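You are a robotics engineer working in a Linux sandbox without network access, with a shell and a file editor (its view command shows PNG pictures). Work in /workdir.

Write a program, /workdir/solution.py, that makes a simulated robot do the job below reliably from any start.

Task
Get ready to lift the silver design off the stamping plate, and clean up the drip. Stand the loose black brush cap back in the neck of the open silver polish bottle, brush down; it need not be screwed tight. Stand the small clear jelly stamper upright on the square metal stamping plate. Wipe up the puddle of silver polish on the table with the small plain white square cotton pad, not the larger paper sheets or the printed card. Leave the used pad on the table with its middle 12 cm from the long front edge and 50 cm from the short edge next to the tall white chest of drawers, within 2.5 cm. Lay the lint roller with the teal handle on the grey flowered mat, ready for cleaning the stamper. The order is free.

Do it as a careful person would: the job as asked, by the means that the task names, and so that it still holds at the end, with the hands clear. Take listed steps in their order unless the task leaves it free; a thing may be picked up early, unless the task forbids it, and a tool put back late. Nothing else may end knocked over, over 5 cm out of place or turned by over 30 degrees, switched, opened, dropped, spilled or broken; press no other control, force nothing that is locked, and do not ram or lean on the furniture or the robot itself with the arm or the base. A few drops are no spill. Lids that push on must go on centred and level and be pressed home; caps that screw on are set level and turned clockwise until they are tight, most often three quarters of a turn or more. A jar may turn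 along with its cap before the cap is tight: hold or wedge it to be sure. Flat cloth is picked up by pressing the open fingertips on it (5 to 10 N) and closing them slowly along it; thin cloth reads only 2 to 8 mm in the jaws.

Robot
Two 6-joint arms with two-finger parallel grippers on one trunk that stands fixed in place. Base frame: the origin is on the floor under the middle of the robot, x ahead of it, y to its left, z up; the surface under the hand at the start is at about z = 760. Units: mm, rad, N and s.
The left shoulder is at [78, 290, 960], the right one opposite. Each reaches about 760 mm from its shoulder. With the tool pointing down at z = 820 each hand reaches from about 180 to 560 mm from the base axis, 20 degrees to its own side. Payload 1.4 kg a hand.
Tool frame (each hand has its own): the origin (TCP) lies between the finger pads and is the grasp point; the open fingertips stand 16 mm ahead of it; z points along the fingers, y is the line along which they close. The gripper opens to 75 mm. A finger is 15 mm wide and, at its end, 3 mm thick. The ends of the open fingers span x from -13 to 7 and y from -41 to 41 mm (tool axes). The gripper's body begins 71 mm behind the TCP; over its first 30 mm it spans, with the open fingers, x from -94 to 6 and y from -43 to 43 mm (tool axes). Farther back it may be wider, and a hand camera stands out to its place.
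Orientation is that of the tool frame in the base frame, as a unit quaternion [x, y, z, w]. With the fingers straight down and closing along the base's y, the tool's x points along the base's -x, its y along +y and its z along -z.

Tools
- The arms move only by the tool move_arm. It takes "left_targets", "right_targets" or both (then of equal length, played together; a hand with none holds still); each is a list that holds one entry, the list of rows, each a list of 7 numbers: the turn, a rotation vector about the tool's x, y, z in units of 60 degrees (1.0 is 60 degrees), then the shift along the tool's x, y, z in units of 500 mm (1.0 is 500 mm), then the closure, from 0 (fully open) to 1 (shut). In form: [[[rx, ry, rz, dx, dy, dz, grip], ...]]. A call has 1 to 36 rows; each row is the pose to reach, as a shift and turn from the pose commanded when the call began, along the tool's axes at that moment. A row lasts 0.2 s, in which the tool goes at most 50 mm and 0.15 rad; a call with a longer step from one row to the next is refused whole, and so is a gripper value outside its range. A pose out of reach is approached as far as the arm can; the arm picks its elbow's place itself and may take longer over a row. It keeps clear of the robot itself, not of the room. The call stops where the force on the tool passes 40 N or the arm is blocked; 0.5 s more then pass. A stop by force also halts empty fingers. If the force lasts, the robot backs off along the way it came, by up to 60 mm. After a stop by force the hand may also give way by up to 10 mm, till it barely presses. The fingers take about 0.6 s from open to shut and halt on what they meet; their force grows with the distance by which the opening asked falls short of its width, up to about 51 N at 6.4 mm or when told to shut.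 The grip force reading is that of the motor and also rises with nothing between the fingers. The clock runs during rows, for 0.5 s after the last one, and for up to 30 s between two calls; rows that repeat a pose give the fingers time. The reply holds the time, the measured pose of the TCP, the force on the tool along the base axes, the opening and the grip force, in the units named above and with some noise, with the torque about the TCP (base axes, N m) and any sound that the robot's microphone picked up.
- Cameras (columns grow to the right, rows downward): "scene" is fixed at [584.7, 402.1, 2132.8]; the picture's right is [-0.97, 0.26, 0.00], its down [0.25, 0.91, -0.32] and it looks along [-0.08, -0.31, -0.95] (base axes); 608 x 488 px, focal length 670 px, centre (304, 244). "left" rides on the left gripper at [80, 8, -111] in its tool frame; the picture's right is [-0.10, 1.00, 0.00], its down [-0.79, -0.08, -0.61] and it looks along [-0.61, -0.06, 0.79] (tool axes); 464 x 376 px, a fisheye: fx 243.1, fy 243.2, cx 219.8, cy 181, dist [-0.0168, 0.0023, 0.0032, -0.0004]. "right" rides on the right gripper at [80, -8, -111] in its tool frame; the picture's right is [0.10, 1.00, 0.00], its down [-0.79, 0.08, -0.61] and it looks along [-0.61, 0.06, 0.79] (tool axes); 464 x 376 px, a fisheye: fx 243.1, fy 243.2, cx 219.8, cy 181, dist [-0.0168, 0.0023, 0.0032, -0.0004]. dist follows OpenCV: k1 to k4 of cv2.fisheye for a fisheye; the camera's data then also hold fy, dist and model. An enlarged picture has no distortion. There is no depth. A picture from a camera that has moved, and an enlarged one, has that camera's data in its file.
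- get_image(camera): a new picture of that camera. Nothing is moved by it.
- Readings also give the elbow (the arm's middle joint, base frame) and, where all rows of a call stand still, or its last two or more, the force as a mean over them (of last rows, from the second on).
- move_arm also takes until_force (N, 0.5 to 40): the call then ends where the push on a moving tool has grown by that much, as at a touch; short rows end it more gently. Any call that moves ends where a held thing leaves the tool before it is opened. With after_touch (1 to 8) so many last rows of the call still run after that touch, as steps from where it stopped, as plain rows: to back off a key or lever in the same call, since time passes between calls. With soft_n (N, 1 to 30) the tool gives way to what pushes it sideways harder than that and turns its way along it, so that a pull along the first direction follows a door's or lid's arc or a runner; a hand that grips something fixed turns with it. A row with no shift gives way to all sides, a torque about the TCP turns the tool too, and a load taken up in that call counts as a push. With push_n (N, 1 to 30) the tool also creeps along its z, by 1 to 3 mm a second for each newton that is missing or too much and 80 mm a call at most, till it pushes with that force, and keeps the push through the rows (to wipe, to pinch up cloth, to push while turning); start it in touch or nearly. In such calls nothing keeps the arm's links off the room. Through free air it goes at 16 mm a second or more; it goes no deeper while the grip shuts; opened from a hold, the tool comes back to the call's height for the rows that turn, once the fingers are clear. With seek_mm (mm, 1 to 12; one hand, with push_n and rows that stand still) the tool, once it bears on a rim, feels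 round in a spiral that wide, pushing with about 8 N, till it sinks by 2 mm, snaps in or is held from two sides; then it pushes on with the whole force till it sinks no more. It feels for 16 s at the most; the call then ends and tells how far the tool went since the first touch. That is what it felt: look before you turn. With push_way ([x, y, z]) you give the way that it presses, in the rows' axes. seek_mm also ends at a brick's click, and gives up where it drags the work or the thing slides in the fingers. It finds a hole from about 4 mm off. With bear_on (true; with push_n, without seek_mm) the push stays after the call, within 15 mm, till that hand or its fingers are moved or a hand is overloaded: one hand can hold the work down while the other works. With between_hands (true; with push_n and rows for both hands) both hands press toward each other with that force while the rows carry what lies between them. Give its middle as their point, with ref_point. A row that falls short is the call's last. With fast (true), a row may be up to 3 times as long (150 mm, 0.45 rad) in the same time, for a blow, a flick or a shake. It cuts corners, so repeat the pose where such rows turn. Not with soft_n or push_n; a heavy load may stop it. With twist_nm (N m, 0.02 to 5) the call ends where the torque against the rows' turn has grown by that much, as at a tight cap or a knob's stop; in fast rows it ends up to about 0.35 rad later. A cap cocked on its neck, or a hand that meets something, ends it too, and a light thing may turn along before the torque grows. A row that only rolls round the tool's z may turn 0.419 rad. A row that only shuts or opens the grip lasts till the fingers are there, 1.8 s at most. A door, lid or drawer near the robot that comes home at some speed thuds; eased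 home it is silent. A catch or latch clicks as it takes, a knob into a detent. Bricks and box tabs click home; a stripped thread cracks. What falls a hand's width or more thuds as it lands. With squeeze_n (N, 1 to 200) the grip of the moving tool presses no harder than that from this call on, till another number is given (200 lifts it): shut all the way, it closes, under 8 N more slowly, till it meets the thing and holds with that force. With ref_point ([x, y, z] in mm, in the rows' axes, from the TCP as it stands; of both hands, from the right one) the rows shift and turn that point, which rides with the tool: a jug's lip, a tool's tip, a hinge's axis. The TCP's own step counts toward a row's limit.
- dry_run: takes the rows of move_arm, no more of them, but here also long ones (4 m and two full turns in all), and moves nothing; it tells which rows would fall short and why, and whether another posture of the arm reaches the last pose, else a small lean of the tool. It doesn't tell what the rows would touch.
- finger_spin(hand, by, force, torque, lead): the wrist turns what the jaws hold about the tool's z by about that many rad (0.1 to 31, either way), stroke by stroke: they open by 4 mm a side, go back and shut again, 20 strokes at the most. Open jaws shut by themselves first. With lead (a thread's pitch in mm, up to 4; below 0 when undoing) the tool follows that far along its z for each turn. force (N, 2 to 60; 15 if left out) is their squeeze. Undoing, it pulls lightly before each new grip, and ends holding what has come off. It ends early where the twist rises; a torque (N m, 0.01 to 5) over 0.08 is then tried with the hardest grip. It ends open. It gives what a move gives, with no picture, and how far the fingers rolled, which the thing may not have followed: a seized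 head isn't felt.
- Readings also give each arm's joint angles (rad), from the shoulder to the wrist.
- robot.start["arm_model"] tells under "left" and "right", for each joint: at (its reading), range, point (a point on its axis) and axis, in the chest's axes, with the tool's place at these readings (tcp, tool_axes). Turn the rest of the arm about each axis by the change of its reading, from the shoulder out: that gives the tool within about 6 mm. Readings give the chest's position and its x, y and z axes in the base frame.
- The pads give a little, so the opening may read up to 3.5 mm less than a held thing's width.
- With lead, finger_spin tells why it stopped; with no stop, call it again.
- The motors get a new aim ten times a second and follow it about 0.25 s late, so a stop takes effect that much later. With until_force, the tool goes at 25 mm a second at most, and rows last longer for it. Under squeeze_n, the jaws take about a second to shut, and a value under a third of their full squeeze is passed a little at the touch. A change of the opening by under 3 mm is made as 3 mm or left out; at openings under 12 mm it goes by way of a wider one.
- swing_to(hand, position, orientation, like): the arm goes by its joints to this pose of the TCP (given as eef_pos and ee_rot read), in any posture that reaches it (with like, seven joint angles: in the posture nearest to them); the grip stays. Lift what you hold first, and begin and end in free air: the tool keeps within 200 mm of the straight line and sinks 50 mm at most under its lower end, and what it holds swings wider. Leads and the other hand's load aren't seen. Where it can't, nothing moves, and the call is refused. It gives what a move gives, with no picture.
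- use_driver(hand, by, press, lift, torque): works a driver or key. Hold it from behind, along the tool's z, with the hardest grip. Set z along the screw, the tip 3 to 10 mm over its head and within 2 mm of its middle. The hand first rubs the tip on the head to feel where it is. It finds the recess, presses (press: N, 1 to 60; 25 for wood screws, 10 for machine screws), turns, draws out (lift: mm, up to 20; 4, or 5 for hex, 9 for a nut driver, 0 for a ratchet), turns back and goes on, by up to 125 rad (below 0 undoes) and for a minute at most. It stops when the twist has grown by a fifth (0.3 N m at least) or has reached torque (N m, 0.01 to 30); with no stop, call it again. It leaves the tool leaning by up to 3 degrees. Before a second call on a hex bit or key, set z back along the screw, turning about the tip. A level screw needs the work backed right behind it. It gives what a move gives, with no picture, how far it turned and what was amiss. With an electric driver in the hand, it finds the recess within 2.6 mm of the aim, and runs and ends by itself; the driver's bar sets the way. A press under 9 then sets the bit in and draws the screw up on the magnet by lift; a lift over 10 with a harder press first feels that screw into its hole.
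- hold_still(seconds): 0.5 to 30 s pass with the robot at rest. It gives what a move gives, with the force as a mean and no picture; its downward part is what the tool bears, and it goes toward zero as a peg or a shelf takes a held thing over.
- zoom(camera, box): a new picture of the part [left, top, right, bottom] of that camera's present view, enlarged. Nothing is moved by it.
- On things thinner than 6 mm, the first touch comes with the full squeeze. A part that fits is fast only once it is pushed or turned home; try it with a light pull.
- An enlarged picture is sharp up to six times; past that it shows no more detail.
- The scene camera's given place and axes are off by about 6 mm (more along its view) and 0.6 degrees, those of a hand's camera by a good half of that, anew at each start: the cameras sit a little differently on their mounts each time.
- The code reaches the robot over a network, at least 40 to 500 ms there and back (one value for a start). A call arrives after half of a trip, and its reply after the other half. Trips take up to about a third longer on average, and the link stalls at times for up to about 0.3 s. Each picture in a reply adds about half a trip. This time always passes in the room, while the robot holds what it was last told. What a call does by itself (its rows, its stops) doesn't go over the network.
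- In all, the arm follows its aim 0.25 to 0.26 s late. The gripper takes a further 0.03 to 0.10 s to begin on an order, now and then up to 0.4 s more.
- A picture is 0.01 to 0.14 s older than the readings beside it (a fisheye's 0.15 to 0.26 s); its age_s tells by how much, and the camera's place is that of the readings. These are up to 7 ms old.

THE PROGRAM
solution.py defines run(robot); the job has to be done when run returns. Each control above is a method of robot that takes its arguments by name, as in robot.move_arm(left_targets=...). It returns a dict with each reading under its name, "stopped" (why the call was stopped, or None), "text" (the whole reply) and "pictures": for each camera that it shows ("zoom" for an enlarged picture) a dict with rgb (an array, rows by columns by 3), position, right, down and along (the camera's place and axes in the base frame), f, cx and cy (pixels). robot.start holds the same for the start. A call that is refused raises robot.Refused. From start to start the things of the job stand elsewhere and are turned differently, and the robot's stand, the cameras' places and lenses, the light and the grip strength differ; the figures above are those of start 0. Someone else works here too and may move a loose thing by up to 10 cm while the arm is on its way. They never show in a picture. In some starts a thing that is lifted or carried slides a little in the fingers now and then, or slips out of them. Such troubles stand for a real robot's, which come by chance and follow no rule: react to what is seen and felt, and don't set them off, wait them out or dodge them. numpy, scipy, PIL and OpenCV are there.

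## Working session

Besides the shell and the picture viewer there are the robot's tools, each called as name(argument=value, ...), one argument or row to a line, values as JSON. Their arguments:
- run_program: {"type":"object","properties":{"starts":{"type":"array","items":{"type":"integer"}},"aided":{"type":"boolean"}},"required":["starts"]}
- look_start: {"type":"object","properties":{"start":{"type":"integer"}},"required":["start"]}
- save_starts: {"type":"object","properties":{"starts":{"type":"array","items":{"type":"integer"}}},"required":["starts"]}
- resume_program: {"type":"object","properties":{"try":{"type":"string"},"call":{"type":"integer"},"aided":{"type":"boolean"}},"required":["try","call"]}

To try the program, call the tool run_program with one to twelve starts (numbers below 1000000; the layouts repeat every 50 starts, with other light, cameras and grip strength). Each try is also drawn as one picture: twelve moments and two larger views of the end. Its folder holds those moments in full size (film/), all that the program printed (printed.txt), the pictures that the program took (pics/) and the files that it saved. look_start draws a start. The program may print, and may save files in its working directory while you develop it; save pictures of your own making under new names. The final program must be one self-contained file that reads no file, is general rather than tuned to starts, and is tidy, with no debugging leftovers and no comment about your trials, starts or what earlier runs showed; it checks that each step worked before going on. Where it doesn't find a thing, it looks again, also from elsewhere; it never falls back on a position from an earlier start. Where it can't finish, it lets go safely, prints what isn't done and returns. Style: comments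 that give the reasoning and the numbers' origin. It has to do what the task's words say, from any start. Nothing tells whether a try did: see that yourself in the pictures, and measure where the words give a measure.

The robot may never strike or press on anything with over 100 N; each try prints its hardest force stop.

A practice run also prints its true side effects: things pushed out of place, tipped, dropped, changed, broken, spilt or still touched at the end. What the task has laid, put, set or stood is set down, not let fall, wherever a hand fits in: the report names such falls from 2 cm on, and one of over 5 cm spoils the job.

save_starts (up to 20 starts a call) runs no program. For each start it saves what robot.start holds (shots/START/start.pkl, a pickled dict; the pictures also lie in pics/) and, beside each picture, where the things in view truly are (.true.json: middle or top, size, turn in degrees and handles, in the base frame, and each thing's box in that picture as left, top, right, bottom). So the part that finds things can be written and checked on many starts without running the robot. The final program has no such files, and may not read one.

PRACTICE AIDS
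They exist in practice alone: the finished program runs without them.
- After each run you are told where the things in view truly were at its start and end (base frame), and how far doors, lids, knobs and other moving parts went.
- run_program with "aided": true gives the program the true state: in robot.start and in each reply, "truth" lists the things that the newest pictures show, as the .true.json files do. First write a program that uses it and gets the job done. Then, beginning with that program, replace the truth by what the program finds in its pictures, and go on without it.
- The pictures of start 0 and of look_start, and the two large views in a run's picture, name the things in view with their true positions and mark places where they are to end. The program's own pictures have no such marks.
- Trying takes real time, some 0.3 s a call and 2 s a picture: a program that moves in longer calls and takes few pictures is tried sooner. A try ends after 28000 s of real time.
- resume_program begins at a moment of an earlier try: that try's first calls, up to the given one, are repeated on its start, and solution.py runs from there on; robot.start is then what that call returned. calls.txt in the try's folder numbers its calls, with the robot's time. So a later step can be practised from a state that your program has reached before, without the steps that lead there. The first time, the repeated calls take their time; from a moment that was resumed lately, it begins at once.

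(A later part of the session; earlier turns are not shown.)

```bash
cd /workdir; df -h . | tail -1; mkdir -p src; cat > src/a_core.py <<'E'
import copy

import cv2
import numpy as np
from scipy import ndimage
from scipy.optimize import least_squares
from scipy.spatial.transform import Rotation

# All lengths are mm, in the base frame. The things' sizes were measured in enlarged pictures.
TABLE_Z = 760.0
MAT_Z = 761.0
MAT_HALF = np.array([142.5, 210.0])
UP = np.array([0.0, 0.0, 1.0])


class Trouble(Exception):
    """A step did not work out; the caller may look again and retry."""


# ---------------------------------------------------------------- geometry

def turn(axis, angle):
    return Rotation.from_rotvec(np.multiply.outer(angle, np.eye(3)[axis])).as_matrix()


def heading(angle):
    return np.stack([np.cos(angle), np.sin(angle), np.zeros_like(angle)], -1)


def unit(v):
    return v / np.linalg.norm(v, axis=-1, keepdims=True)


def rotvec(R):
    return Rotation.from_matrix(R).as_rotvec()


def spin(v):
    return Rotation.from_rotvec(v).as_matrix()


def at_height(p, z):
    return np.array([p[0], p[1], z], float)


def combinations(*values):
    return [a.ravel() for a in np.meshgrid(*values, indexing="ij")]


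def leaning(azimuth, lean):
    """Tool axes with the fingers leaning from straight down toward an azimuth, closing level."""
    return turn(2, azimuth) @ turn(1, np.pi - lean)


def grid(centre, half, step, yaw=0.0):
    """Points of a level rectangle; rows run along its own x, columns along its y."""
    x, y = (np.arange(-h, h + step / 2, step) for h in half)
    R = turn(2, yaw)
    return centre + x[:, None, None] * R[:, 0] + y[None, :, None] * R[:, 1]


def corners(centre, half, yaw=0.0):
    signs = np.array([[1, 1], [1, -1], [-1, -1], [-1, 1]])
    return centre + (signs * half) @ turn(2, yaw)[:, :2].T


def grey(rgb):
    return cv2.cvtColor(rgb, cv2.COLOR_RGB2GRAY).astype(np.float32)


def peak(values):
    """Place of the largest value along the last axis, refined by a parabola, and that value."""
    k = np.clip(values.argmax(-1), 1, values.shape[-1] - 2)[..., None]
    a, b, c = (np.take_along_axis(values, k + i, -1)[..., 0] for i in (-1, 0, 1))
    return k[..., 0] + np.clip((c - a) / np.maximum(2 * (2 * b - a - c), 1e-9), -1, 1), b


# ---------------------------------------------------------------- cameras

class View:
    """A picture and the camera that took it."""

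    def __init__(self, picture):
        self.rgb = picture["rgb"]
        self.C = np.array(picture["position"], float)
        u, _, vt = np.linalg.svd(np.stack([picture[k] for k in ("right", "down", "along")], 1))
        self.R = u @ vt
        self.f = np.array([picture["f"], picture.get("fy", picture["f"])])
        self.centre = np.array([picture["cx"], picture["cy"]]) - 0.5  # arrays index pixel middles
        self.dist = picture["dist"] if picture.get("model") == "fisheye" else None
        self.size = np.array(self.rgb.shape[1::-1])

    def placed(self, C, R):
        other = copy.copy(self)
        other.C, other.R = C, R
        return other

    def nudged(self, v):
        return self.placed(self.C + v[3:6], self.R @ spin(v[:3]))

    def _stretch(self, angle):
        return np.polyval([*self.dist[::-1], 1.0], angle * angle)

    def pixels(self, points):
        d = (np.asarray(points, float) - self.C) @ self.R
        if self.dist is None:
            return d[..., :2] / np.maximum(d[..., 2:], 1e-3) * self.f + self.centre
        r = np.hypot(d[..., :1], d[..., 1:2]) + 1e-9
        angle = np.arctan2(r, d[..., 2:])
        return d[..., :2] / r * angle * self._stretch(angle) * self.f + self.centre

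    def rays(self, pixels):
        n = (np.asarray(pixels, float) - self.centre) / self.f
        if self.dist is None:
            return unit(np.concatenate([n, np.ones_like(n[..., :1])], -1)) @ self.R.T
        angle = r = np.linalg.norm(n, axis=-1, keepdims=True) + 1e-9
        for _ in range(3):
            angle = r / self._stretch(angle)
        return np.concatenate([n / r * np.sin(angle), np.cos(angle)], -1) @ self.R.T

    def hit(self, pixels, z):
        d = self.rays(pixels)
        return self.C + d * (z - self.C[2]) / np.minimum(d[..., 2:], -1e-3)

    def inset(self, points):
        """How many pixels inside the picture's frame the points fall."""
        uv = self.pixels(points)
        return np.minimum(uv, self.size - 1 - uv).min(-1)

    def sample(self, points, image=None):
        uv = self.pixels(points).astype(np.float32)
        return cv2.remap(self.rgb if image is None else image, uv, None, cv2.INTER_LINEAR,
                         borderMode=cv2.BORDER_REPLICATE)


def mosaic(views, points):
    """Colours of a 2-D array of points, blended from overlapping views; black where unseen."""
    total = np.zeros(points.shape, np.float32)
    weight = np.zeros(points.shape[:2] + (1,), np.float32)
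    for view in views:
        w = np.clip(view.inset(points), 0, 30)[..., None]
        if w.any():
            total += view.sample(points) * w
            weight += w
    return total / np.maximum(weight, 1e-6)


class SceneCamera:
    """The fixed camera. Its given place is only approximate, until the mat has refined it."""

    def __init__(self, robot):
        self.robot = robot
        self.view = View(robot.start["pictures"]["scene"])

    def picture(self):
        picture = self.robot.get_image(camera="scene")["pictures"]["scene"]
        return View(picture).placed(self.view.C, self.view.R)

    def cover(self, outline, step):
        """Enlarged pictures that together show a convex outline at about step mm a pixel."""
        view = self.view
        uv = view.pixels(outline)
        depth = (outline.mean(0) - view.C) @ view.R[:, 2]
        size = view.size * np.clip(step * view.f[0] / depth, 1 / 6, 1)
        low = np.clip(uv.min(0), 0, view.size - size)
        high = np.clip(uv.max(0) - size, low, view.size - size)
        counts = np.ceil((high - low) / (0.95 * size)).astype(int) + 1
        views = []
        for u, v in zip(*combinations(*(np.linspace(*a) for a in zip(low, high, counts)))):
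            box = np.float32([u, v] + size * np.array([[0, 0], [1, 0], [1, 1], [0, 1]]))
            if cv2.intersectConvexConvex(box, np.float32(uv))[0] > 1:
                reply = self.robot.zoom(camera="scene", box=box[[0, 2]].ravel().tolist())
                views.append(View(reply["pictures"]["zoom"]).placed(view.C, view.R))
        return views


class Mat:
    """The flowered mat: a sharp top view of it is the map by which the hands find their place."""

    STEP = 0.4

    def __init__(self, scene):
        self.scene = scene
        self._find_roughly()
        self._fit_edges(scene.cover(self.outline(30), self.STEP))
        self.points = grid(self.centre, MAT_HALF + 25, self.STEP, self.yaw)
        self._rays = {}
        self._draw()

    def outline(self, margin=0.0):
        return corners(self.centre, MAT_HALF + margin, self.yaw)

    def local(self, points):
        return ((points - self.centre) @ turn(2, self.yaw))[..., :2]

    def refresh(self):
        self.views = self.scene.cover(self.outline(25), self.STEP)
        self._draw()

    def _draw(self):
        self.rgb = mosaic(self.views, self.points)
        self.grey = grey(self.rgb)
        seen = ndimage.minimum_filter(self.grey, 9) > 0
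        self._soft = cv2.GaussianBlur(self.grey, (0, 0), 1.2) * seen

    def _find_roughly(self):
        """The rectangle of the mat's size that is darker inside than outside on all four sides."""
        view, step, best = self.scene.picture(), 4.0, (0.0,)
        nx, ny = np.round(MAT_HALF / step).astype(int)
        for yaw in np.radians(np.arange(-30, 31, 1.5)):
            points = grid(np.array([620.0, 0.0, MAT_Z]), (360, 520), step, yaw)
            shade = np.log(grey(view.sample(points)) + 5)
            score = 0.0
            for axis, half, length in ((0, nx, ny), (1, ny, nx)):
                rise = np.roll(shade, -2, axis) - np.roll(shade, 2, axis)
                for side in (1, -1):
                    edge = ndimage.uniform_filter1d(np.clip(side * rise, -0.4, 0.4), 2 * length, 1 - axis)
                    score = score + np.roll(edge, -side * half, axis) / 4
            k = np.unravel_index(score.argmax(), score.shape)
            best = max(best, (score[k], yaw, points[k]), key=lambda b: b[0])
        if best[0] < 0.12:
            raise Trouble("the mat is not in sight")
        _, self.yaw, self.centre = best

    def _fit_edges(self, views):
        """Four straight edges of known length fix the camera's height and lean over the table."""
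        given, centre, yaw = self.scene.view, self.centre, self.yaw
        v = np.zeros(9)

        def errors(v, edges):
            camera, R = given.nudged(v), turn(2, yaw + v[8])
            off = [((camera.hit(uv, MAT_Z) - centre - [v[6], v[7], 0]) @ R)[:, axis] - place
                   for axis, place, uv in edges]
            return np.concatenate(off + [v[:3] / 0.06, v[3:6] / 50])  # the given place, weakly

        for reach in (12, 3, 1.5):
            edges, camera = [], given.nudged(v)
            self.views = [view.placed(camera.C, camera.R) for view in views]
            for axis, side in ((0, 1), (0, -1), (1, 1), (1, -1)):
                along = np.arange(20 - MAT_HALF[1 - axis], MAT_HALF[1 - axis] - 20, 3.0)
                out = side * turn(2, self.yaw)[:, axis]
                line = self.centre + MAT_HALF[axis] * out + along[:, None] * turn(2, self.yaw)[:, 1 - axis]
                shade = grey(mosaic(self.views, line[:, None] + np.arange(-reach, reach, 0.2)[:, None] * out))
                k, rise = peak(ndimage.gaussian_filter1d(shade, 2, axis=1, order=1))
                good = (rise > 2) & (shade.min(1) > 0)
                found = line + (0.2 * k - reach)[:, None] * out
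                edges.append((axis, side * MAT_HALF[axis], camera.pixels(found[good])))
            fit = least_squares(errors, v, args=(edges,), loss="cauchy", f_scale=reach / 10,
                                x_scale=[0.001] * 3 + [1] * 5 + [0.001])
            v = fit.x
            self.centre, self.yaw = centre + [v[6], v[7], 0], yaw + v[8]
        if (np.abs(fit.fun) < 0.3).sum() < 150:
            raise Trouble("the mat's edges are not clear")
        self.scene.view = camera = given.nudged(v)
        self.views = [view.placed(camera.C, camera.R) for view in views]

    def _expected(self, view):
        """The map as a camera would see it, and where it is known."""
        key = (*view.f, *view.centre)
        if key not in self._rays:
            u, v = ((np.arange(2 * n) + 0.5) / 2 - 0.5 for n in view.size)
            self._rays[key] = (view.rays(np.stack(np.meshgrid(u, v), -1)) @ view.R).astype(np.float32)
        d = self._rays[key] @ (view.R.T @ turn(2, self.yaw)).astype(np.float32)
        start = self.local(view.C) - self.local(self.points[0, 0])
        place = (start + d[..., :2] * ((MAT_Z - view.C[2]) / np.minimum(d[..., 2:], -1e-3))) / self.STEP
        image = cv2.remap(self._soft, place[..., ::-1].astype(np.float32), None, cv2.INTER_LINEAR)
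        image, known = (cv2.resize(a, tuple(view.size), interpolation=cv2.INTER_AREA)
                        for a in (image, np.float32(image > 0)))
        return image, known > 0.99

    def _matches(self, view, shade, reach, half):
        """Map points and the pixels at which the patches round them are really seen."""
        expected, known = self._expected(view)
        known = ndimage.minimum_filter(known, 2 * half + 1, mode="constant")
        padded = cv2.copyMakeBorder(shade, *[reach] * 4, cv2.BORDER_REPLICATE)
        pairs = []
        for y, x in np.argwhere(known[::half, ::half]) * half:
            patch = expected[y - half:y + half + 1, x - half:x + half + 1]
            if patch.std() < 8:
                continue
            window = padded[y - half:y + half + 1 + 2 * reach, x - half:x + half + 1 + 2 * reach]
            fit = cv2.matchTemplate(window, patch, cv2.TM_CCOEFF_NORMED)
            _, best, _, (i, j) = cv2.minMaxLoc(fit)
            if best > 0.65 and 0 < min(i, j) and max(i, j) < 2 * reach:
                pairs.append((x, y, x + peak(fit[j])[0] - reach, y + peak(fit[:, i])[0] - reach))
        pairs = np.array(pairs, float).reshape(-1, 4)
        return view.hit(pairs[:, :2], MAT_Z), pairs[:, 2:]

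    def locate(self, view, reach):
        """A hand camera's true place, searched within reach pixels; None if the match is poor."""
        shade, v = grey(view.rgb), np.zeros(6)

        def errors(v, points, seen):
            return np.concatenate([(view.nudged(v).pixels(points) - seen).ravel(), v[:3] * 2, v[3:] / 30])

        for reach, half in ((reach, 14), (6, 10), (3, 8), (3, 8), (3, 8)):
            found, before = self._matches(view.nudged(v), shade, reach, half), v
            if len(found[0]) < 12:
                return None
            for scale in (reach / 3, reach / 10):
                fit = least_squares(errors, v, args=found, loss="cauchy", f_scale=scale,
                                    x_scale=[0.005] * 3 + [1] * 3)
                v = fit.x
            if reach == 3 and np.abs(v - before)[3:].max() < 0.3:
                break
        good = np.linalg.norm(fit.fun[:-6].reshape(-1, 2), axis=1) < 0.6
        return view.nudged(v) if good.sum() >= 45 and good.mean() > 0.6 else None


# ---------------------------------------------------------------- arms

# Joint ranges and link lengths as robot.start["arm_model"] gives them (its third joint is fixed).
LOW = np.array([-2.583, -1.536, 0.035, -1.536, 0.035, -2.059])
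HIGH = np.array([3.019, 2.059, 3.054, 1.536, 3.107, 2.059])
UPPER_ARM, FOREARM, FOREARM_BEND = 264.0, np.hypot(60, 245), np.arctan2(60, 245)
WRIST_TO_TCP = np.array([44.0, 0.0, 166.3])
OPEN = 75.0


class Arm:
    """One arm. Poses given to it and by it are true ones, as the hand camera sees them on the mat.

    The readings differ from the truth mostly by a fixed offset of each joint. These offsets are
    fitted to all sightings so far; what is left of the last sighting is applied near to it.
    """

    # Expected sizes of: joint offsets, the shoulder's place, the camera's turn, the links' sag.
    PRIOR = np.array([0.04] * 6 + [8.0] * 3 + [0.004] * 3 + [0.015] * 2)

    def __init__(self, robot, side):
        self.robot, self.side = robot, side
        self.sign = 1.0 if side == "right" else -1.0
        self.shoulder = np.array([60.0, -300.0 * self.sign, 960.0])
        self.reply = robot.start
        self.aim = self.reading()
        self.closure = 0.0
        self.mat = None
        self.errors = np.zeros(len(self.PRIOR))
        self.sightings = []
        self.rest = None
        self.lens = View(robot.start["pictures"][side])
        p, R = self.reading()
        self.mount = R.T @ (self.lens.C - p), R.T @ self.lens.R

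    # -- readings and kinematics

    def reading(self):
        return (np.array(self.reply[self.side + "_eef_pos"], float),
                Rotation.from_quat(self.reply[self.side + "_ee_rot"]).as_matrix())

    def joints(self):
        return np.delete(self.reply[self.side + "_joint angles"], 2)

    def width(self):
        return self.reply[self.side + "_width"]

    def links(self, q):
        """Shoulder, elbow, both wrist points, and the tool's place and axes, for joint angles."""
        R = turn(2, self.sign * q[..., 0])
        points = [self.shoulder + R @ [20.0, 0, 0]]
        for joint, link in ((1, [0, 0, UPPER_ARM]), (2, [-60.0, 0, 245]), (3, [0, 0, 74.0])):
            R = R @ turn(1, q[..., joint])
            points.append(points[-1] + R @ link)
        R = R @ turn(0, self.sign * (q[..., 4] - np.pi / 2)) @ turn(2, self.sign * q[..., 5])
        return (*points, points[-1] + R @ WRIST_TO_TCP, R)

    def forward(self, q):
        return self.links(q)[4:]

    def inverse(self, p, R):
        """Joint angles (elbow up) for tool poses, and by how much the arm could stretch farther."""
        x, z = R[..., 0], R[..., 2]
        wrist = p - R @ WRIST_TO_TCP - self.shoulder
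        azimuth = np.arctan2(wrist[..., 1], wrist[..., 0])
        out, side = heading(azimuth), heading(azimuth + np.pi / 2)
        pitch = np.arctan2((z * out).sum(-1), z[..., 2]) % (2 * np.pi)
        r = (wrist * out).sum(-1) - 20 - 74 * np.sin(pitch)
        h = wrist[..., 2] - 74 * np.cos(pitch)
        span = np.hypot(r, h)
        bend = np.arccos(np.clip((span ** 2 - UPPER_ARM ** 2 - FOREARM ** 2) / (2 * UPPER_ARM * FOREARM), -1, 1))
        lift = np.arctan2(r, h) - np.arctan2(FOREARM * np.sin(bend), UPPER_ARM + FOREARM * np.cos(bend))
        x0 = np.cos(pitch)[..., None] * out - np.sin(pitch)[..., None] * UP
        roll = np.arctan2((x * np.cross(z, x0)).sum(-1), (x * x0).sum(-1))
        yaw = -np.arcsin(np.clip((z * side).sum(-1), -1, 1))
        elbow = bend + FOREARM_BEND
        q = [self.sign * azimuth, lift, elbow, pitch - lift - elbow, np.pi / 2 + self.sign * yaw, self.sign * roll]
        return np.stack(q, -1), UPPER_ARM + FOREARM - span

    def _offsets(self, q, errors):
        sag = np.zeros_like(q)
        forearm = np.sin(q[..., 1] + q[..., 2] - FOREARM_BEND)
        sag[..., 1] = errors[12] * (np.sin(q[..., 1]) + forearm / 2)
        sag[..., 2] = errors[13] * forearm
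        return errors[:6] + sag

    def _modelled(self, q, errors):
        p, R = self.forward(q + self._offsets(q, errors))
        return p + errors[6:9], R

    def _leftover(self, q):
        if self.rest is None:
            return np.zeros(6)
        near, rest = self.rest
        return np.exp(-np.sum((q - near) ** 2, -1) / 0.25)[..., None] * rest

    def true_pose(self, q):
        p, R = self._modelled(q, self.errors)
        rest = self._leftover(q)
        return p + rest[..., :3], spin(rest[..., 3:]) @ R

    def pose(self):
        return self.true_pose(self.inverse(*self.reading())[0])

    def solve(self, p, R):
        """The joint readings at which the tool truly has a pose, and the reach to spare."""
        p = p - self.errors[6:9]
        q, _ = self.inverse(p, R)
        rest = self._leftover(q - self._offsets(q, self.errors))
        q, spare = self.inverse(p - rest[..., :3], spin(-rest[..., 3:]) @ R)
        q = q - self._offsets(q, self.errors)
        bend = q[..., 2] - FOREARM_BEND  # the controller, too, must take the elbow for bent
        return q, np.minimum(spare, (UPPER_ARM + FOREARM) * bend * np.abs(bend) / 8)

    # -- the hand camera

    def _camera(self, p, R, errors):
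        return p + R @ self.mount[0], R @ self.mount[1] @ spin(errors[9:12])

    def camera(self):
        return self.lens.placed(*self._camera(*self.pose(), self.errors))

    def picture(self):
        picture = self.robot.get_image(camera=self.side)["pictures"][self.side]
        return View(picture).placed(*self._camera(*self.pose(), self.errors))

    def enlarged(self, points, margin=8):
        """An enlarged picture of the part of the view that holds the points."""
        camera = self.camera()
        uv = camera.pixels(points)
        half = max((np.ptp(uv, axis=0) / 2).max() + margin, 40)
        middle = (uv.min(0) + uv.max(0)) / 2
        box = np.concatenate([np.maximum(middle - half, 0), np.minimum(middle + half, camera.size)])
        if (box[2:] - box[:2]).min() < 20:
            raise Trouble("the place to look at is out of the hand camera's view")
        view = View(self.robot.zoom(camera=self.side, box=box.tolist())["pictures"]["zoom"])
        return view.placed(camera.C, camera.R)

    def locate(self):
        """Finds the hand's true pose over the mat. Returns the picture, or None if it did not."""
        self.reply = self.robot.hold_still(seconds=0.5)
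        picture = self.picture()
        view = self.mat.locate(picture, 12) if self.sightings else None
        view = view or self.mat.locate(picture, 36)  # 6 degrees and 20 mm at the worst
        if view is None:
            return None
        q = self.inverse(*self.reading())[0]
        self.sightings = [s for s in self.sightings if np.abs(s[0] - q).max() > 0.04] + [(q, view.C, view.R)]
        qs, Cs, Rs = map(np.array, zip(*self.sightings))

        def misses(errors):  # the joints' play is about 1.5 mm and 0.3 degrees
            C, R = self._camera(*self._modelled(qs, errors), errors)
            turns = rotvec(R @ Rs.transpose(0, 2, 1))
            return np.concatenate([(C - Cs).ravel() / 1.5, turns.ravel() / 0.005, errors / self.PRIOR])

        self.errors = least_squares(misses, self.errors, x_scale=self.PRIOR, loss="soft_l1", f_scale=2).x
        R = view.R @ (self.mount[1] @ spin(self.errors[9:12])).T
        p_model, R_model = self._modelled(q, self.errors)
        self.rest = q, np.concatenate([view.C - R @ self.mount[0] - p_model, rotvec(R @ R_model.T)])
        return view

    # -- motion

    def play(self, poses, opening=None, **options):
        """Sends poses (as the readings count them), a row each. Returns why it stopped, or None."""
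        if opening is not None:
            self.closure = float(np.clip(1 - opening / OPEN, 0, 1))
        for first in range(0, len(poses), 36):
            p0, R0 = self.aim
            part = poses[first:first + 36]
            rows = [[*(rotvec(R0.T @ R) / (np.pi / 3)), *(R0.T @ (p - p0) / 500), self.closure] for p, R in part]
            self.reply = self.robot.move_arm(**{self.side + "_targets": [np.array(rows).tolist()]}, **options)
            self.aim = part[-1]
            if self.reply["stopped"] or "push_n" in options:  # the controller has changed its aim
                self.aim = self.reading()
            if self.reply["stopped"]:
                return self.reply["stopped"]
        return None

    def rows(self, stations, step):
        """Poses along straight lines in joint space, from the present aim through the stations."""
        poses, q0 = [], self.inverse(*self.aim)[0]
        for q1 in stations:
            p, R = self.forward(np.linspace(q0, q1, 21))
            longest = max(np.linalg.norm(np.diff(p, axis=0), axis=1).max() / step,
                          np.linalg.norm(rotvec(R[1:] @ R[:-1].transpose(0, 2, 1)), axis=1).max() / 0.13)
            count = max(1, int(np.ceil(20 * longest)))
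            poses += zip(*self.forward(np.linspace(q0, q1, count + 1)[1:]))
            q0 = q1
        return poses

    def swing(self, stations, step=40, opening=None):
        """A move through free air that ends with a dying wiggle.

        The wiggle frees the joints of their friction's lag (up to 10 mm), so that the arm rests
        where it is aimed.
        """
        wiggle = np.array([1, 1, -1, 1.5, 1.5, 1.5]) * 0.014
        ending = [np.clip(stations[-1] + a * wiggle, LOW, HIGH) for a in (1, -0.8, 0.6, -0.4, 0.2, 0)]
        poses = self.rows(stations, step) + [self.forward(q) for q in ending]
        stop = self.play(poses, opening)
        if stop:
            raise Trouble(f"the {self.side} arm was stopped: {stop}")
        self.aim = self.reading()

    def shift(self, p, R, step=12, opening=None, gain=1.0, **options):
        """Goes straight toward a true pose, by changing the aim by what is still missing."""
        p0, R0 = self.pose()
        now, aim = self.inverse(*self.reading())[0], self.inverse(*self.aim)[0]
        count = int(np.linalg.norm(p - p0) // 25) + 1
        parts = np.arange(1, count + 1)[:, None] / count
        q, _ = self.solve(p0 + parts * (p - p0), spin(parts * rotvec(R @ R0.T)) @ R0)
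        stations = np.clip(aim + gain * (q - now), LOW + 0.005, HIGH - 0.005)
        stations[:, 2] = np.maximum(stations[:, 2], FOREARM_BEND + 0.08)
        return self.play(self.rows(stations, step), opening, **options)

    def settle(self, p, R, within, tries=6, look=True):
        """Corrects by sight till the tool is within so many mm of a pose. Returns the distance."""
        for attempt in range(tries + 1):
            if look:
                self.locate()
            here, axes = self.pose()
            miss = max(np.linalg.norm(here - p), 40 * np.linalg.norm(rotvec(axes @ R.T)))
            if miss < within or attempt == tries:
                return miss
            stop = self.shift(p, R)
            if stop:
                raise Trouble(f"the {self.side} arm was stopped: {stop}")

    def jaws(self, opening, **options):
        self.play([self.aim] * 3, opening, **options)
        return self.width()
E
cat > src/c_plan.py <<'E'


# ---------------------------------------------------------------- planning

def hand_shape(arm, opening):
    """The hand as balls (x, y, z, radius) in tool axes; from its description and side views."""
    balls = []
    for z, back, thick in ((15.5, -9, 3), (9, -14, 3.5), (2, -19, 4.5), (-6, -25, 6), (-14, -30, 9.5),
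                           (-23, -37, 13), (-33, -47, 17.5), (-45, -63, 23), (-57, -86, 28)):
        for x in np.linspace(6.5, back, int((6.5 - back) / 10) + 2):
            for y in (opening / 2, opening / 2 + thick):
                balls += [(x, y, z, 0), (x, -y, z, 0)]
    for x in np.linspace(-2, -89, 6):
        for y in np.linspace(-1, 1, 6):
            balls += [(x, y * max(38, opening / 2 + 21), -69, 9), (x, y * 38, -86, 9)]
    balls += [(-44, 0, -110, 34), (-44, 0, -135, 34), (-44, 0, -165, 40), (-44, 0, -200, 40), (-85, 0, -103, 16)]
    x, y, z = arm.mount[0]
    balls += [(rod, y, z - 12, 7) for rod in range(-10, 80, 10)] + [(x + 7.5, y, z - 10, 18)]
    return np.array(balls, float)


def clearance(balls, p, R, obstacles):
    """Least gap between balls that ride with the poses and upright cylinders (x, y, radius, top)."""
    points = (p[:, None] + balls[:, :3] @ R.transpose(0, 2, 1)).astype(np.float32)
    gap = np.full(len(p), 100.0)
    for x, y, radius, top in obstacles:
        aside = np.maximum(np.hypot(points[..., 0] - x, points[..., 1] - y) - radius, 0)
        gap = np.minimum(gap, (np.hypot(aside, np.maximum(points[..., 2] - top, 0)) - balls[:, 3]).min(1))
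    return gap


def drawn_back(arm, p, R, height):
    """The place from which a pose is approached: above it, and a little nearer, for the reach."""
    return p + height * (UP - 0.25 * unit((p - arm.shoulder) * [1, 1, 0]))


def strain(arm, p, R, opening, obstacles, height, lift=None):
    """How uncomfortable poses and the way down to them are; infinite where they can't be had.

    Each margin (reach, joint ranges, gaps to the table and to things) counts the more the smaller
    it is. The way down starts at drawn_back(), or straight above where lift is given.
    """
    top = drawn_back(arm, p, R, height) if lift is None else p + lift * UP
    cost = np.zeros(len(p))
    for place in (p, top):
        q, spare = arm.solve(place, R)
        room = np.minimum(q - LOW, HIGH - q).min(-1)
        cost += np.where((spare > 2) & (room > 0.02), np.exp(-np.abs(spare) / 7) + np.exp(-np.abs(room) / 0.06), np.inf)
    fine = np.isfinite(cost)
    p, top, R = p[fine], top[fine], R[fine]
    balls = hand_shape(arm, opening)
    body = balls[balls[:, 2] < -20]
    table = (p[:, 2:] + R[:, 2] @ body[:, :3].T - body[:, 3]).min(1) - MAT_Z
    gap = np.minimum(table, np.min([clearance(balls, p + part * (top - p), R, obstacles) for part in (0, 0.25, 0.6)], 0))
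    cost[fine] += np.where(gap > 1.5, 3 * np.exp(-np.abs(gap) / 5), np.inf)
    return cost


def grasp_axes(axis, across, pitch, roll):
    """Tool axes for holding a rod: the fingers close across it and point pitch off its axis.

    They come from the side opposite to across, rolled about the axis; the hand's body lies over
    the end to which the axis points, its camera over the other.
    """
    inward = np.cos(roll)[:, None] * across + np.sin(roll)[:, None] * np.cross(axis, across)
    z = np.cos(pitch)[:, None] * axis + np.sin(pitch)[:, None] * inward
    x = np.cos(pitch)[:, None] * inward - np.sin(pitch)[:, None] * axis
    return np.stack([x, np.cross(z, x), z], -1)
E
cat > dev.py <<'E'
"""development helpers: build, record and replay"""
import glob,pickle,os,json,numpy as np
from PIL import Image
def source(): return ''.join(open(f).read() for f in sorted(glob.glob('/workdir/src/*.py')))
def load():
    import types,sys
    open('/tmp/built_%d.py'%os.getpid(),'w').write(source())
    m=types.ModuleType('main');exec(compile(source(),'/tmp/built_%d.py'%os.getpid(),'exec'),m.__dict__);return m
def strip(r):
    r=dict(r);r['pictures']={k:{a:b for a,b in v.items() if a!='rgb'} for k,v in r.get('pictures',{}).items()};return r
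class Rec:
    def __init__(s,robot):
        s.r=robot;s.start=robot.start;s.Refused=robot.Refused;s.f=open('calls.pkl','wb');pickle.dump(('start',{},strip(robot.start)),s.f);s.n=0;s.last=robot.start
    def __getattr__(s,name):
        def call(**kw):
            r=getattr(s.r,name)(**kw);s.n+=1;s.last=r;pickle.dump((name,kw,strip(r)),s.f);s.f.flush();return r
        return call
def calls(run):
    out=[];f=open(f'/workdir/runs/{run}/calls.pkl','rb')
    while True:
        try: out.append(pickle.load(f))
        except EOFError: return out
def reply(run,n,C=None):
    r=dict((C or calls(run))[n][2]);r['pictures']={k:dict(v,rgb=np.array(Image.open(f'/workdir/runs/{run}/pics/{n:03d}_{k}.png').convert('RGB'))) for k,v in r['pictures'].items()};return r
class End(BaseException): pass
class Replay:
    class Refused(Exception): pass
    def __init__(s,run): s.run=run;s.C=calls(run);s.n=0;s.start=s.last=reply(run,0,s.C)
    def __getattr__(s,name):
        def call(**kw):
            s.n+=1
            if s.n>=len(s.C) or s.C[s.n][0]!=name: raise End(s.n,name)
            s.last=reply(s.run,s.n,s.C);return s.last
        return call
def things(r):
    T={}
    for o in r['truth']:
        if o['name']=='polish brush cap' and 'polish brush cap' in T and o['tilt']<30: continue
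        T[o['name']]=o
    return T
E
cat > exp1.py <<'E'
import sys; sys.path.insert(0,'/workdir')
import dev; M=dev.load(); globals().update({k:v for k,v in M.__dict__.items() if not k.startswith('__')})
np.set_printoptions(precision=1,suppress=True,linewidth=170)
def setup(robot):
    arms={h:Arm(robot,h) for h in ('left','right')}
    for a in arms.values():
        a.park=a.inverse(np.array([130,-490*a.sign,1010.]),leaning(-1.22*a.sign,0.))[0]
        a.swing([a.inverse(np.array([300,-470*a.sign,1000.]),leaning(-.6*a.sign,0.))[0]])
        p,R=a.pose();v=a.enlarged(p+np.array([[6,39,15],[6,-39,15]])@R.T,12)
        a.swing([a.park])
    sc=SceneCamera(robot);mat=Mat(sc)
    for a in arms.values(): a.mat=mat
    T=dev.things(robot.start);m=np.array(T['flowered work mat']['centre'])
    print('mat',mat.centre-m,np.degrees(mat.yaw))
    W=lambda p: mat.centre+turn(2,mat.yaw)@(np.array(p,float)-m)
    return arms,sc,mat,T,m,W
def calib(a,mat,spots=((-130,90,900,.25,0),(-60,60,880,.55,1.5),(-60,60,880,.55,-1.5),(-30,40,880,.75,0))):
    for dx,dy,z,lean,roll in spots:
        p=mat.centre*[1,1,0]+[dx,-a.sign*dy,z];az=np.arctan2(*(p-a.shoulder)[1::-1])
        q,sp=a.solve(p,leaning(az,lean)@turn(2,roll))
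        if sp<3: continue
        a.swing([q]);p0=a.pose()[0];v=a.locate();print(' calib',a.side,v is not None,a.pose()[0]-p0)
def tips(a,v):
    g=grey(v.rgb);p,R=a.pose();out=[]
    for s in (1,-1):
        u,w=v.pixels(p+R@[6,39*s,15]).astype(int);win=g[max(0,w-25):w+25,max(0,u-25):u+25]
        th=(np.percentile(win,8)+np.percentile(win,80))/2
        yy,xx=np.nonzero(win<th);k=yy<yy.min()+4
        out.append((xx[k].mean()+max(0,u-25),yy.min()+max(0,w-25)))
    return out
def run(robot):
    robot=dev.Rec(robot)
    arms,sc,mat,T,m,W=setup(robot)
    import feas
    bot=W(T['silver stamping polish']['centre']);st=W(T['jelly stamper']['centre'])
    b=heading(np.radians(25)+mat.yaw);mouth=W(m+[-7,-15,9])-b*-2.5
    obs=feas.obstacles(mat.centre,bot,st);obs2=feas.obstacles(mat.centre,None,st).tolist()+[(bot[0],bot[1],14,793)]
    for a in arms.values():
        calib(a,mat);a.swing([a.park])
    best=(np.inf,)
    for a in arms.values():
        pitch,roll,s=combinations(np.radians(np.arange(40,62,2.)),np.radians(np.arange(-20,21,2.5)),[16.,20.,24.])
        R=grasp_axes(b,-UP,pitch,roll)
        # lowest fingertip corner 1.5 mm over the plate
        corner=np.array([6.5,0,15.5]);drop=8-1.5-11*np.abs(np.sin(roll))
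        p=mouth-s[:,None]*b-R@corner+(drop/np.cos(roll))[:,None]*(np.cos(pitch)[:,None]*R[...,0]+np.sin(pitch)[:,None]*R[...,2])
        c1=strain(a,p,R,28,obs,45)+(roll/.35)**2+((pitch-.95)/.5)**2
        for i in np.argsort(c1)[:150]:
            if not np.isfinite(c1[i]): break
            yaw=np.radians(np.arange(0,360,3.));R2=grasp_axes(-UP,heading(0.),np.full(len(yaw),pitch[i]),yaw)
            held=R[i].T@(mouth-p[i]);p2=at_height(bot,797)-R2@held
            c=c1[i]+strain(a,p2,R2,24,obs2,0,lift=55);j=c.argmin()
            if c[j]<best[0]: best=(c[j],a,p[i],R[i],p2[j],R2[j],held,np.degrees([pitch[i],roll[i],yaw[j]]),s[i],c1[i])
    print(best[0],best[1].side,best[6:])
    _,a,p,R,p2,R2,held=best[:7]
    a.swing([a.solve(drawn_back(a,p,R,130),R)[0],a.solve(drawn_back(a,p,R,45),R)[0]],opening=28)
    print('pre',a.settle(drawn_back(a,p,R,45),R,2),robot.n);a.enlarged(np.array([mouth-35*b,mouth+30*b]))
    a.shift(p+8*UP,R);print('near',a.settle(p+8*UP,R,1.5),robot.n)
    a.shift(p,R);print('at',a.settle(p,R,1),a.pose()[0]-p,robot.n,a.reply[a.side+'_contact_force'])
    pp,RR=a.pose();held=RR.T@(mouth-pp);axis=RR.T@b;print('held',held,axis*100)
    a.enlarged(np.array([mouth-35*b,mouth+30*b]))
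    print('w',a.jaws(0,squeeze_n=20));a.enlarged(np.array([mouth-35*b,mouth+30*b]))
    print(a.shift(drawn_back(a,p,R,100),R),a.width())
    def look():
        pp,RR=a.pose();a.enlarged(np.array([pp+RR@(held-35*axis),pp+RR@(held+30*axis)]),25)
    look()
    a.swing([a.solve(p2+110*UP,R2)[0],a.solve(p2+55*UP,R2)[0]],step=25)
    held[1]=0;axis[1]=0
    fix=np.cross(R2@axis,-UP);R2=spin(fix)@R2;p2=at_height(bot,797)-R2@held
    print('hover',a.settle(p2+50*UP,R2,.8),robot.n);look()
    o=arms['left' if a.side=='right' else 'right']
    eye=bot*[1,1,0]+[-110,-o.sign*110,900];az=np.arctan2(*(eye-o.shoulder)[1::-1])
    o.swing([o.solve(eye+[-60,-o.sign*60,0],leaning(az,.2))[0]]);print(o.locate() is not None)
    def side(): o.enlarged(np.array([at_height(bot,770),at_height(bot,880)]),5)
    side()
    for h in (42,36,30,22,14,7,0):
        r=a.shift(p2+h*UP,R2,until_force=8);miss=a.settle(p2+h*UP,R2,1.2,tries=2)
        print(h,r,a.pose()[0]-p2-h*UP,a.reply[a.side+'_contact_force'],robot.n);side()
    look()
    a.jaws(26);side()
    print(a.shift(p2+60*UP,R2));side()
    a.swing([a.solve(p2+110*UP,R2)[0],a.park]);side()
    print([(t['name'],t['centre'],t['tilt']) for t in robot.last['truth'] if 'cap' in t['name'] or 'silver' in t['name']])
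E
echo "import sys; sys.path.insert(0,'/workdir')
from exp1 import run" > solution.py
```

```text
/dev/vda        252G  1.7G   80G   3% /
```

run_program(
  starts=[4],
  aided=true,
)

```text
start 4: the program ran to its end; ended at 344 s after 206 calls; force stops 0; side effects: none; picture: runs/009_start4/film.png
truly, at the start (base frame, mm): polish brush cap middle [591.0, -15.0, 770.0], turned 32.0 degrees; silver stamping polish middle [530.0, -147.0, 785.0], turned -17.0 degrees; jelly stamper middle [720.0, 177.0, 784.0], turned 75.0 degrees; penguin stamping plate middle [589.0, 12.0, 762.0], turned 126.0 degrees; cotton pad middle [350.0, -150.0, 761.0], its own corners [[319.0, -127.0, 761.0], [327.0, -181.0, 761.0], [381.0, -173.0, 761.0], [373.0, -119.0, 761.0]], 100% lying open; table front strip top [305.0, 0.0, 760.0], turned -90.0 degrees; lint roller middle [358.0, 186.0, 783.0], turned 73.0 degrees; flowered work mat middle [598.0, 0.0, 761.0], turned -90.0 degrees; sticky roll middle [373.0, 236.0, 783.0], turned to -0.0 degrees (shut 0.0, open 360.0); practice nail on the grey stand middle [483.0, 115.0, 778.0], turned -78.0 degrees; practice nail on the white stand middle [490.0, 170.0, 778.0], turned -95.0 degrees; polish brush cap middle [505.0, -255.0, 798.0], turned -115.0 degrees; blue stamping polish middle [505.0, -255.0, 783.0], turned -115.0 degrees; practice nail on the pink stand middle [500.0, 255.0, 777.0], turned -86.0 degrees; polish brush cap middle [515.0, -315.0, 798.0], turned -101.0 degrees; practice nail on the black stand middle [550.0, 175.0, 778.0], turned -104.0 degrees
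truly, at the end (base frame, mm): polish brush cap middle [610.0, -173.0, 769.0], turned 116.0 degrees; silver stamping polish middle [530.0, -147.0, 785.0], turned -17.0 degrees; jelly stamper middle [720.0, 177.0, 784.0], turned 75.0 degrees; penguin stamping plate middle [589.0, 13.0, 762.0], turned 126.0 degrees; cotton pad middle [350.0, -150.0, 761.0], its own corners [[319.0, -127.0, 761.0], [327.0, -181.0, 761.0], [381.0, -173.0, 761.0], [373.0, -119.0, 761.0]], 100% lying open; table front strip top [305.0, 0.0, 760.0], turned -90.0 degrees; lint roller middle [358.0, 186.0, 783.0], turned 73.0 degrees; flowered work mat middle [598.0, 0.0, 761.0], turned -90.0 degrees; practice nail on the grey stand middle [483.0, 115.0, 778.0], turned -78.0 degrees; sticky roll middle [373.0, 236.0, 783.0], turned to -0.0 degrees (shut 0.0, open 360.0); practice nail on the white stand middle [490.0, 170.0, 778.0], turned -95.0 degrees; practice nail on the black stand middle [550.0, 175.0, 778.0], turned -104.0 degrees; practice nail on the pink stand middle [500.0, 255.0, 777.0], turned -86.0 degrees; practice nail on the green stand middle [560.0, 255.0, 777.0], turned -77.0 degrees; practice nail on the yellow stand middle [505.0, 315.0, 777.0], turned -68.0 degrees; practice nail on the purple stand middle [572.0, 318.0, 777.0], turned -98.0 degrees
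truly, parts that move: sticky roll turns from 0 (shut) to 360 (open) degrees: -0 at the start, -0 to -0 on the way, -0 at the end; jelly stamper head slides from 0 (shut) to 4 (open) mm: -0 at the start, -0 to -0 on the way, -0 at the end
mat [-7.7  0.   0. ] 0.1341047563435203
 calib left True [-8.74 -5.53  4.82]
 calib left True [-1.6   4.79 -1.92]
 calib left True [1.85 2.62 0.52]
 calib left True [-1.01  2.26 -1.25]
 calib right True [-4.91  9.36  0.2 ]
 calib right True [ 0.89 -9.33  0.14]
 calib right True [-7.41  3.82 -2.59]
 calib right True [0.91 0.85 2.93]
0.13993730678636718 right (array([-16.41,  -0.  ,  25.15]), array([52.,  0., 54.]), np.float64(24.0), np.float64(0.011483842681426902))
pre 0.7109800867904902 54
near 4.751764016944185 76
at 1.1436979126166054 [ 0.75 -0.65 -0.56] 97 [-3.2, -1.3, 0.7]
held [-16.47   0.92  24.45] [-78.87   0.03  61.48]
w 14.8
None 14.8
hover 4.594622764859432 123
True
42 None [ 1.71 -6.3   4.38] [1.9, 1.4, -0.7] 137
36 None [ 1.07 -7.36 10.84] [-0.1, -1.3, -1.6] 147
30 None [ 1.25 -7.77 17.13] [0.2, -1.2, -0.4] 157
22 None [ 1.47 -7.76 24.8 ] [1.1, -0.2, 0.7] 167
14 None [ 1.28 -8.03 32.54] [1.9, -0.3, -0.2] 177
7 stopped in row 1 (right hand): the force on the tool changed by as much as was asked (forearm on the other arm); the commanded pose now lies on the row's line, as far along as the tool got [ 5.46 -4.73 21.92] [-1.2, -3.4, 3.3] 187
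0 None [ 5.21 -4.96 27.55] [-1.4, -3.0, 3.4] 197
None
[('polish brush cap', [610.0, -173.0, 769.0], 90), ('silver stamping polish', [530.0, -147.0, 785.0], 0)]
```

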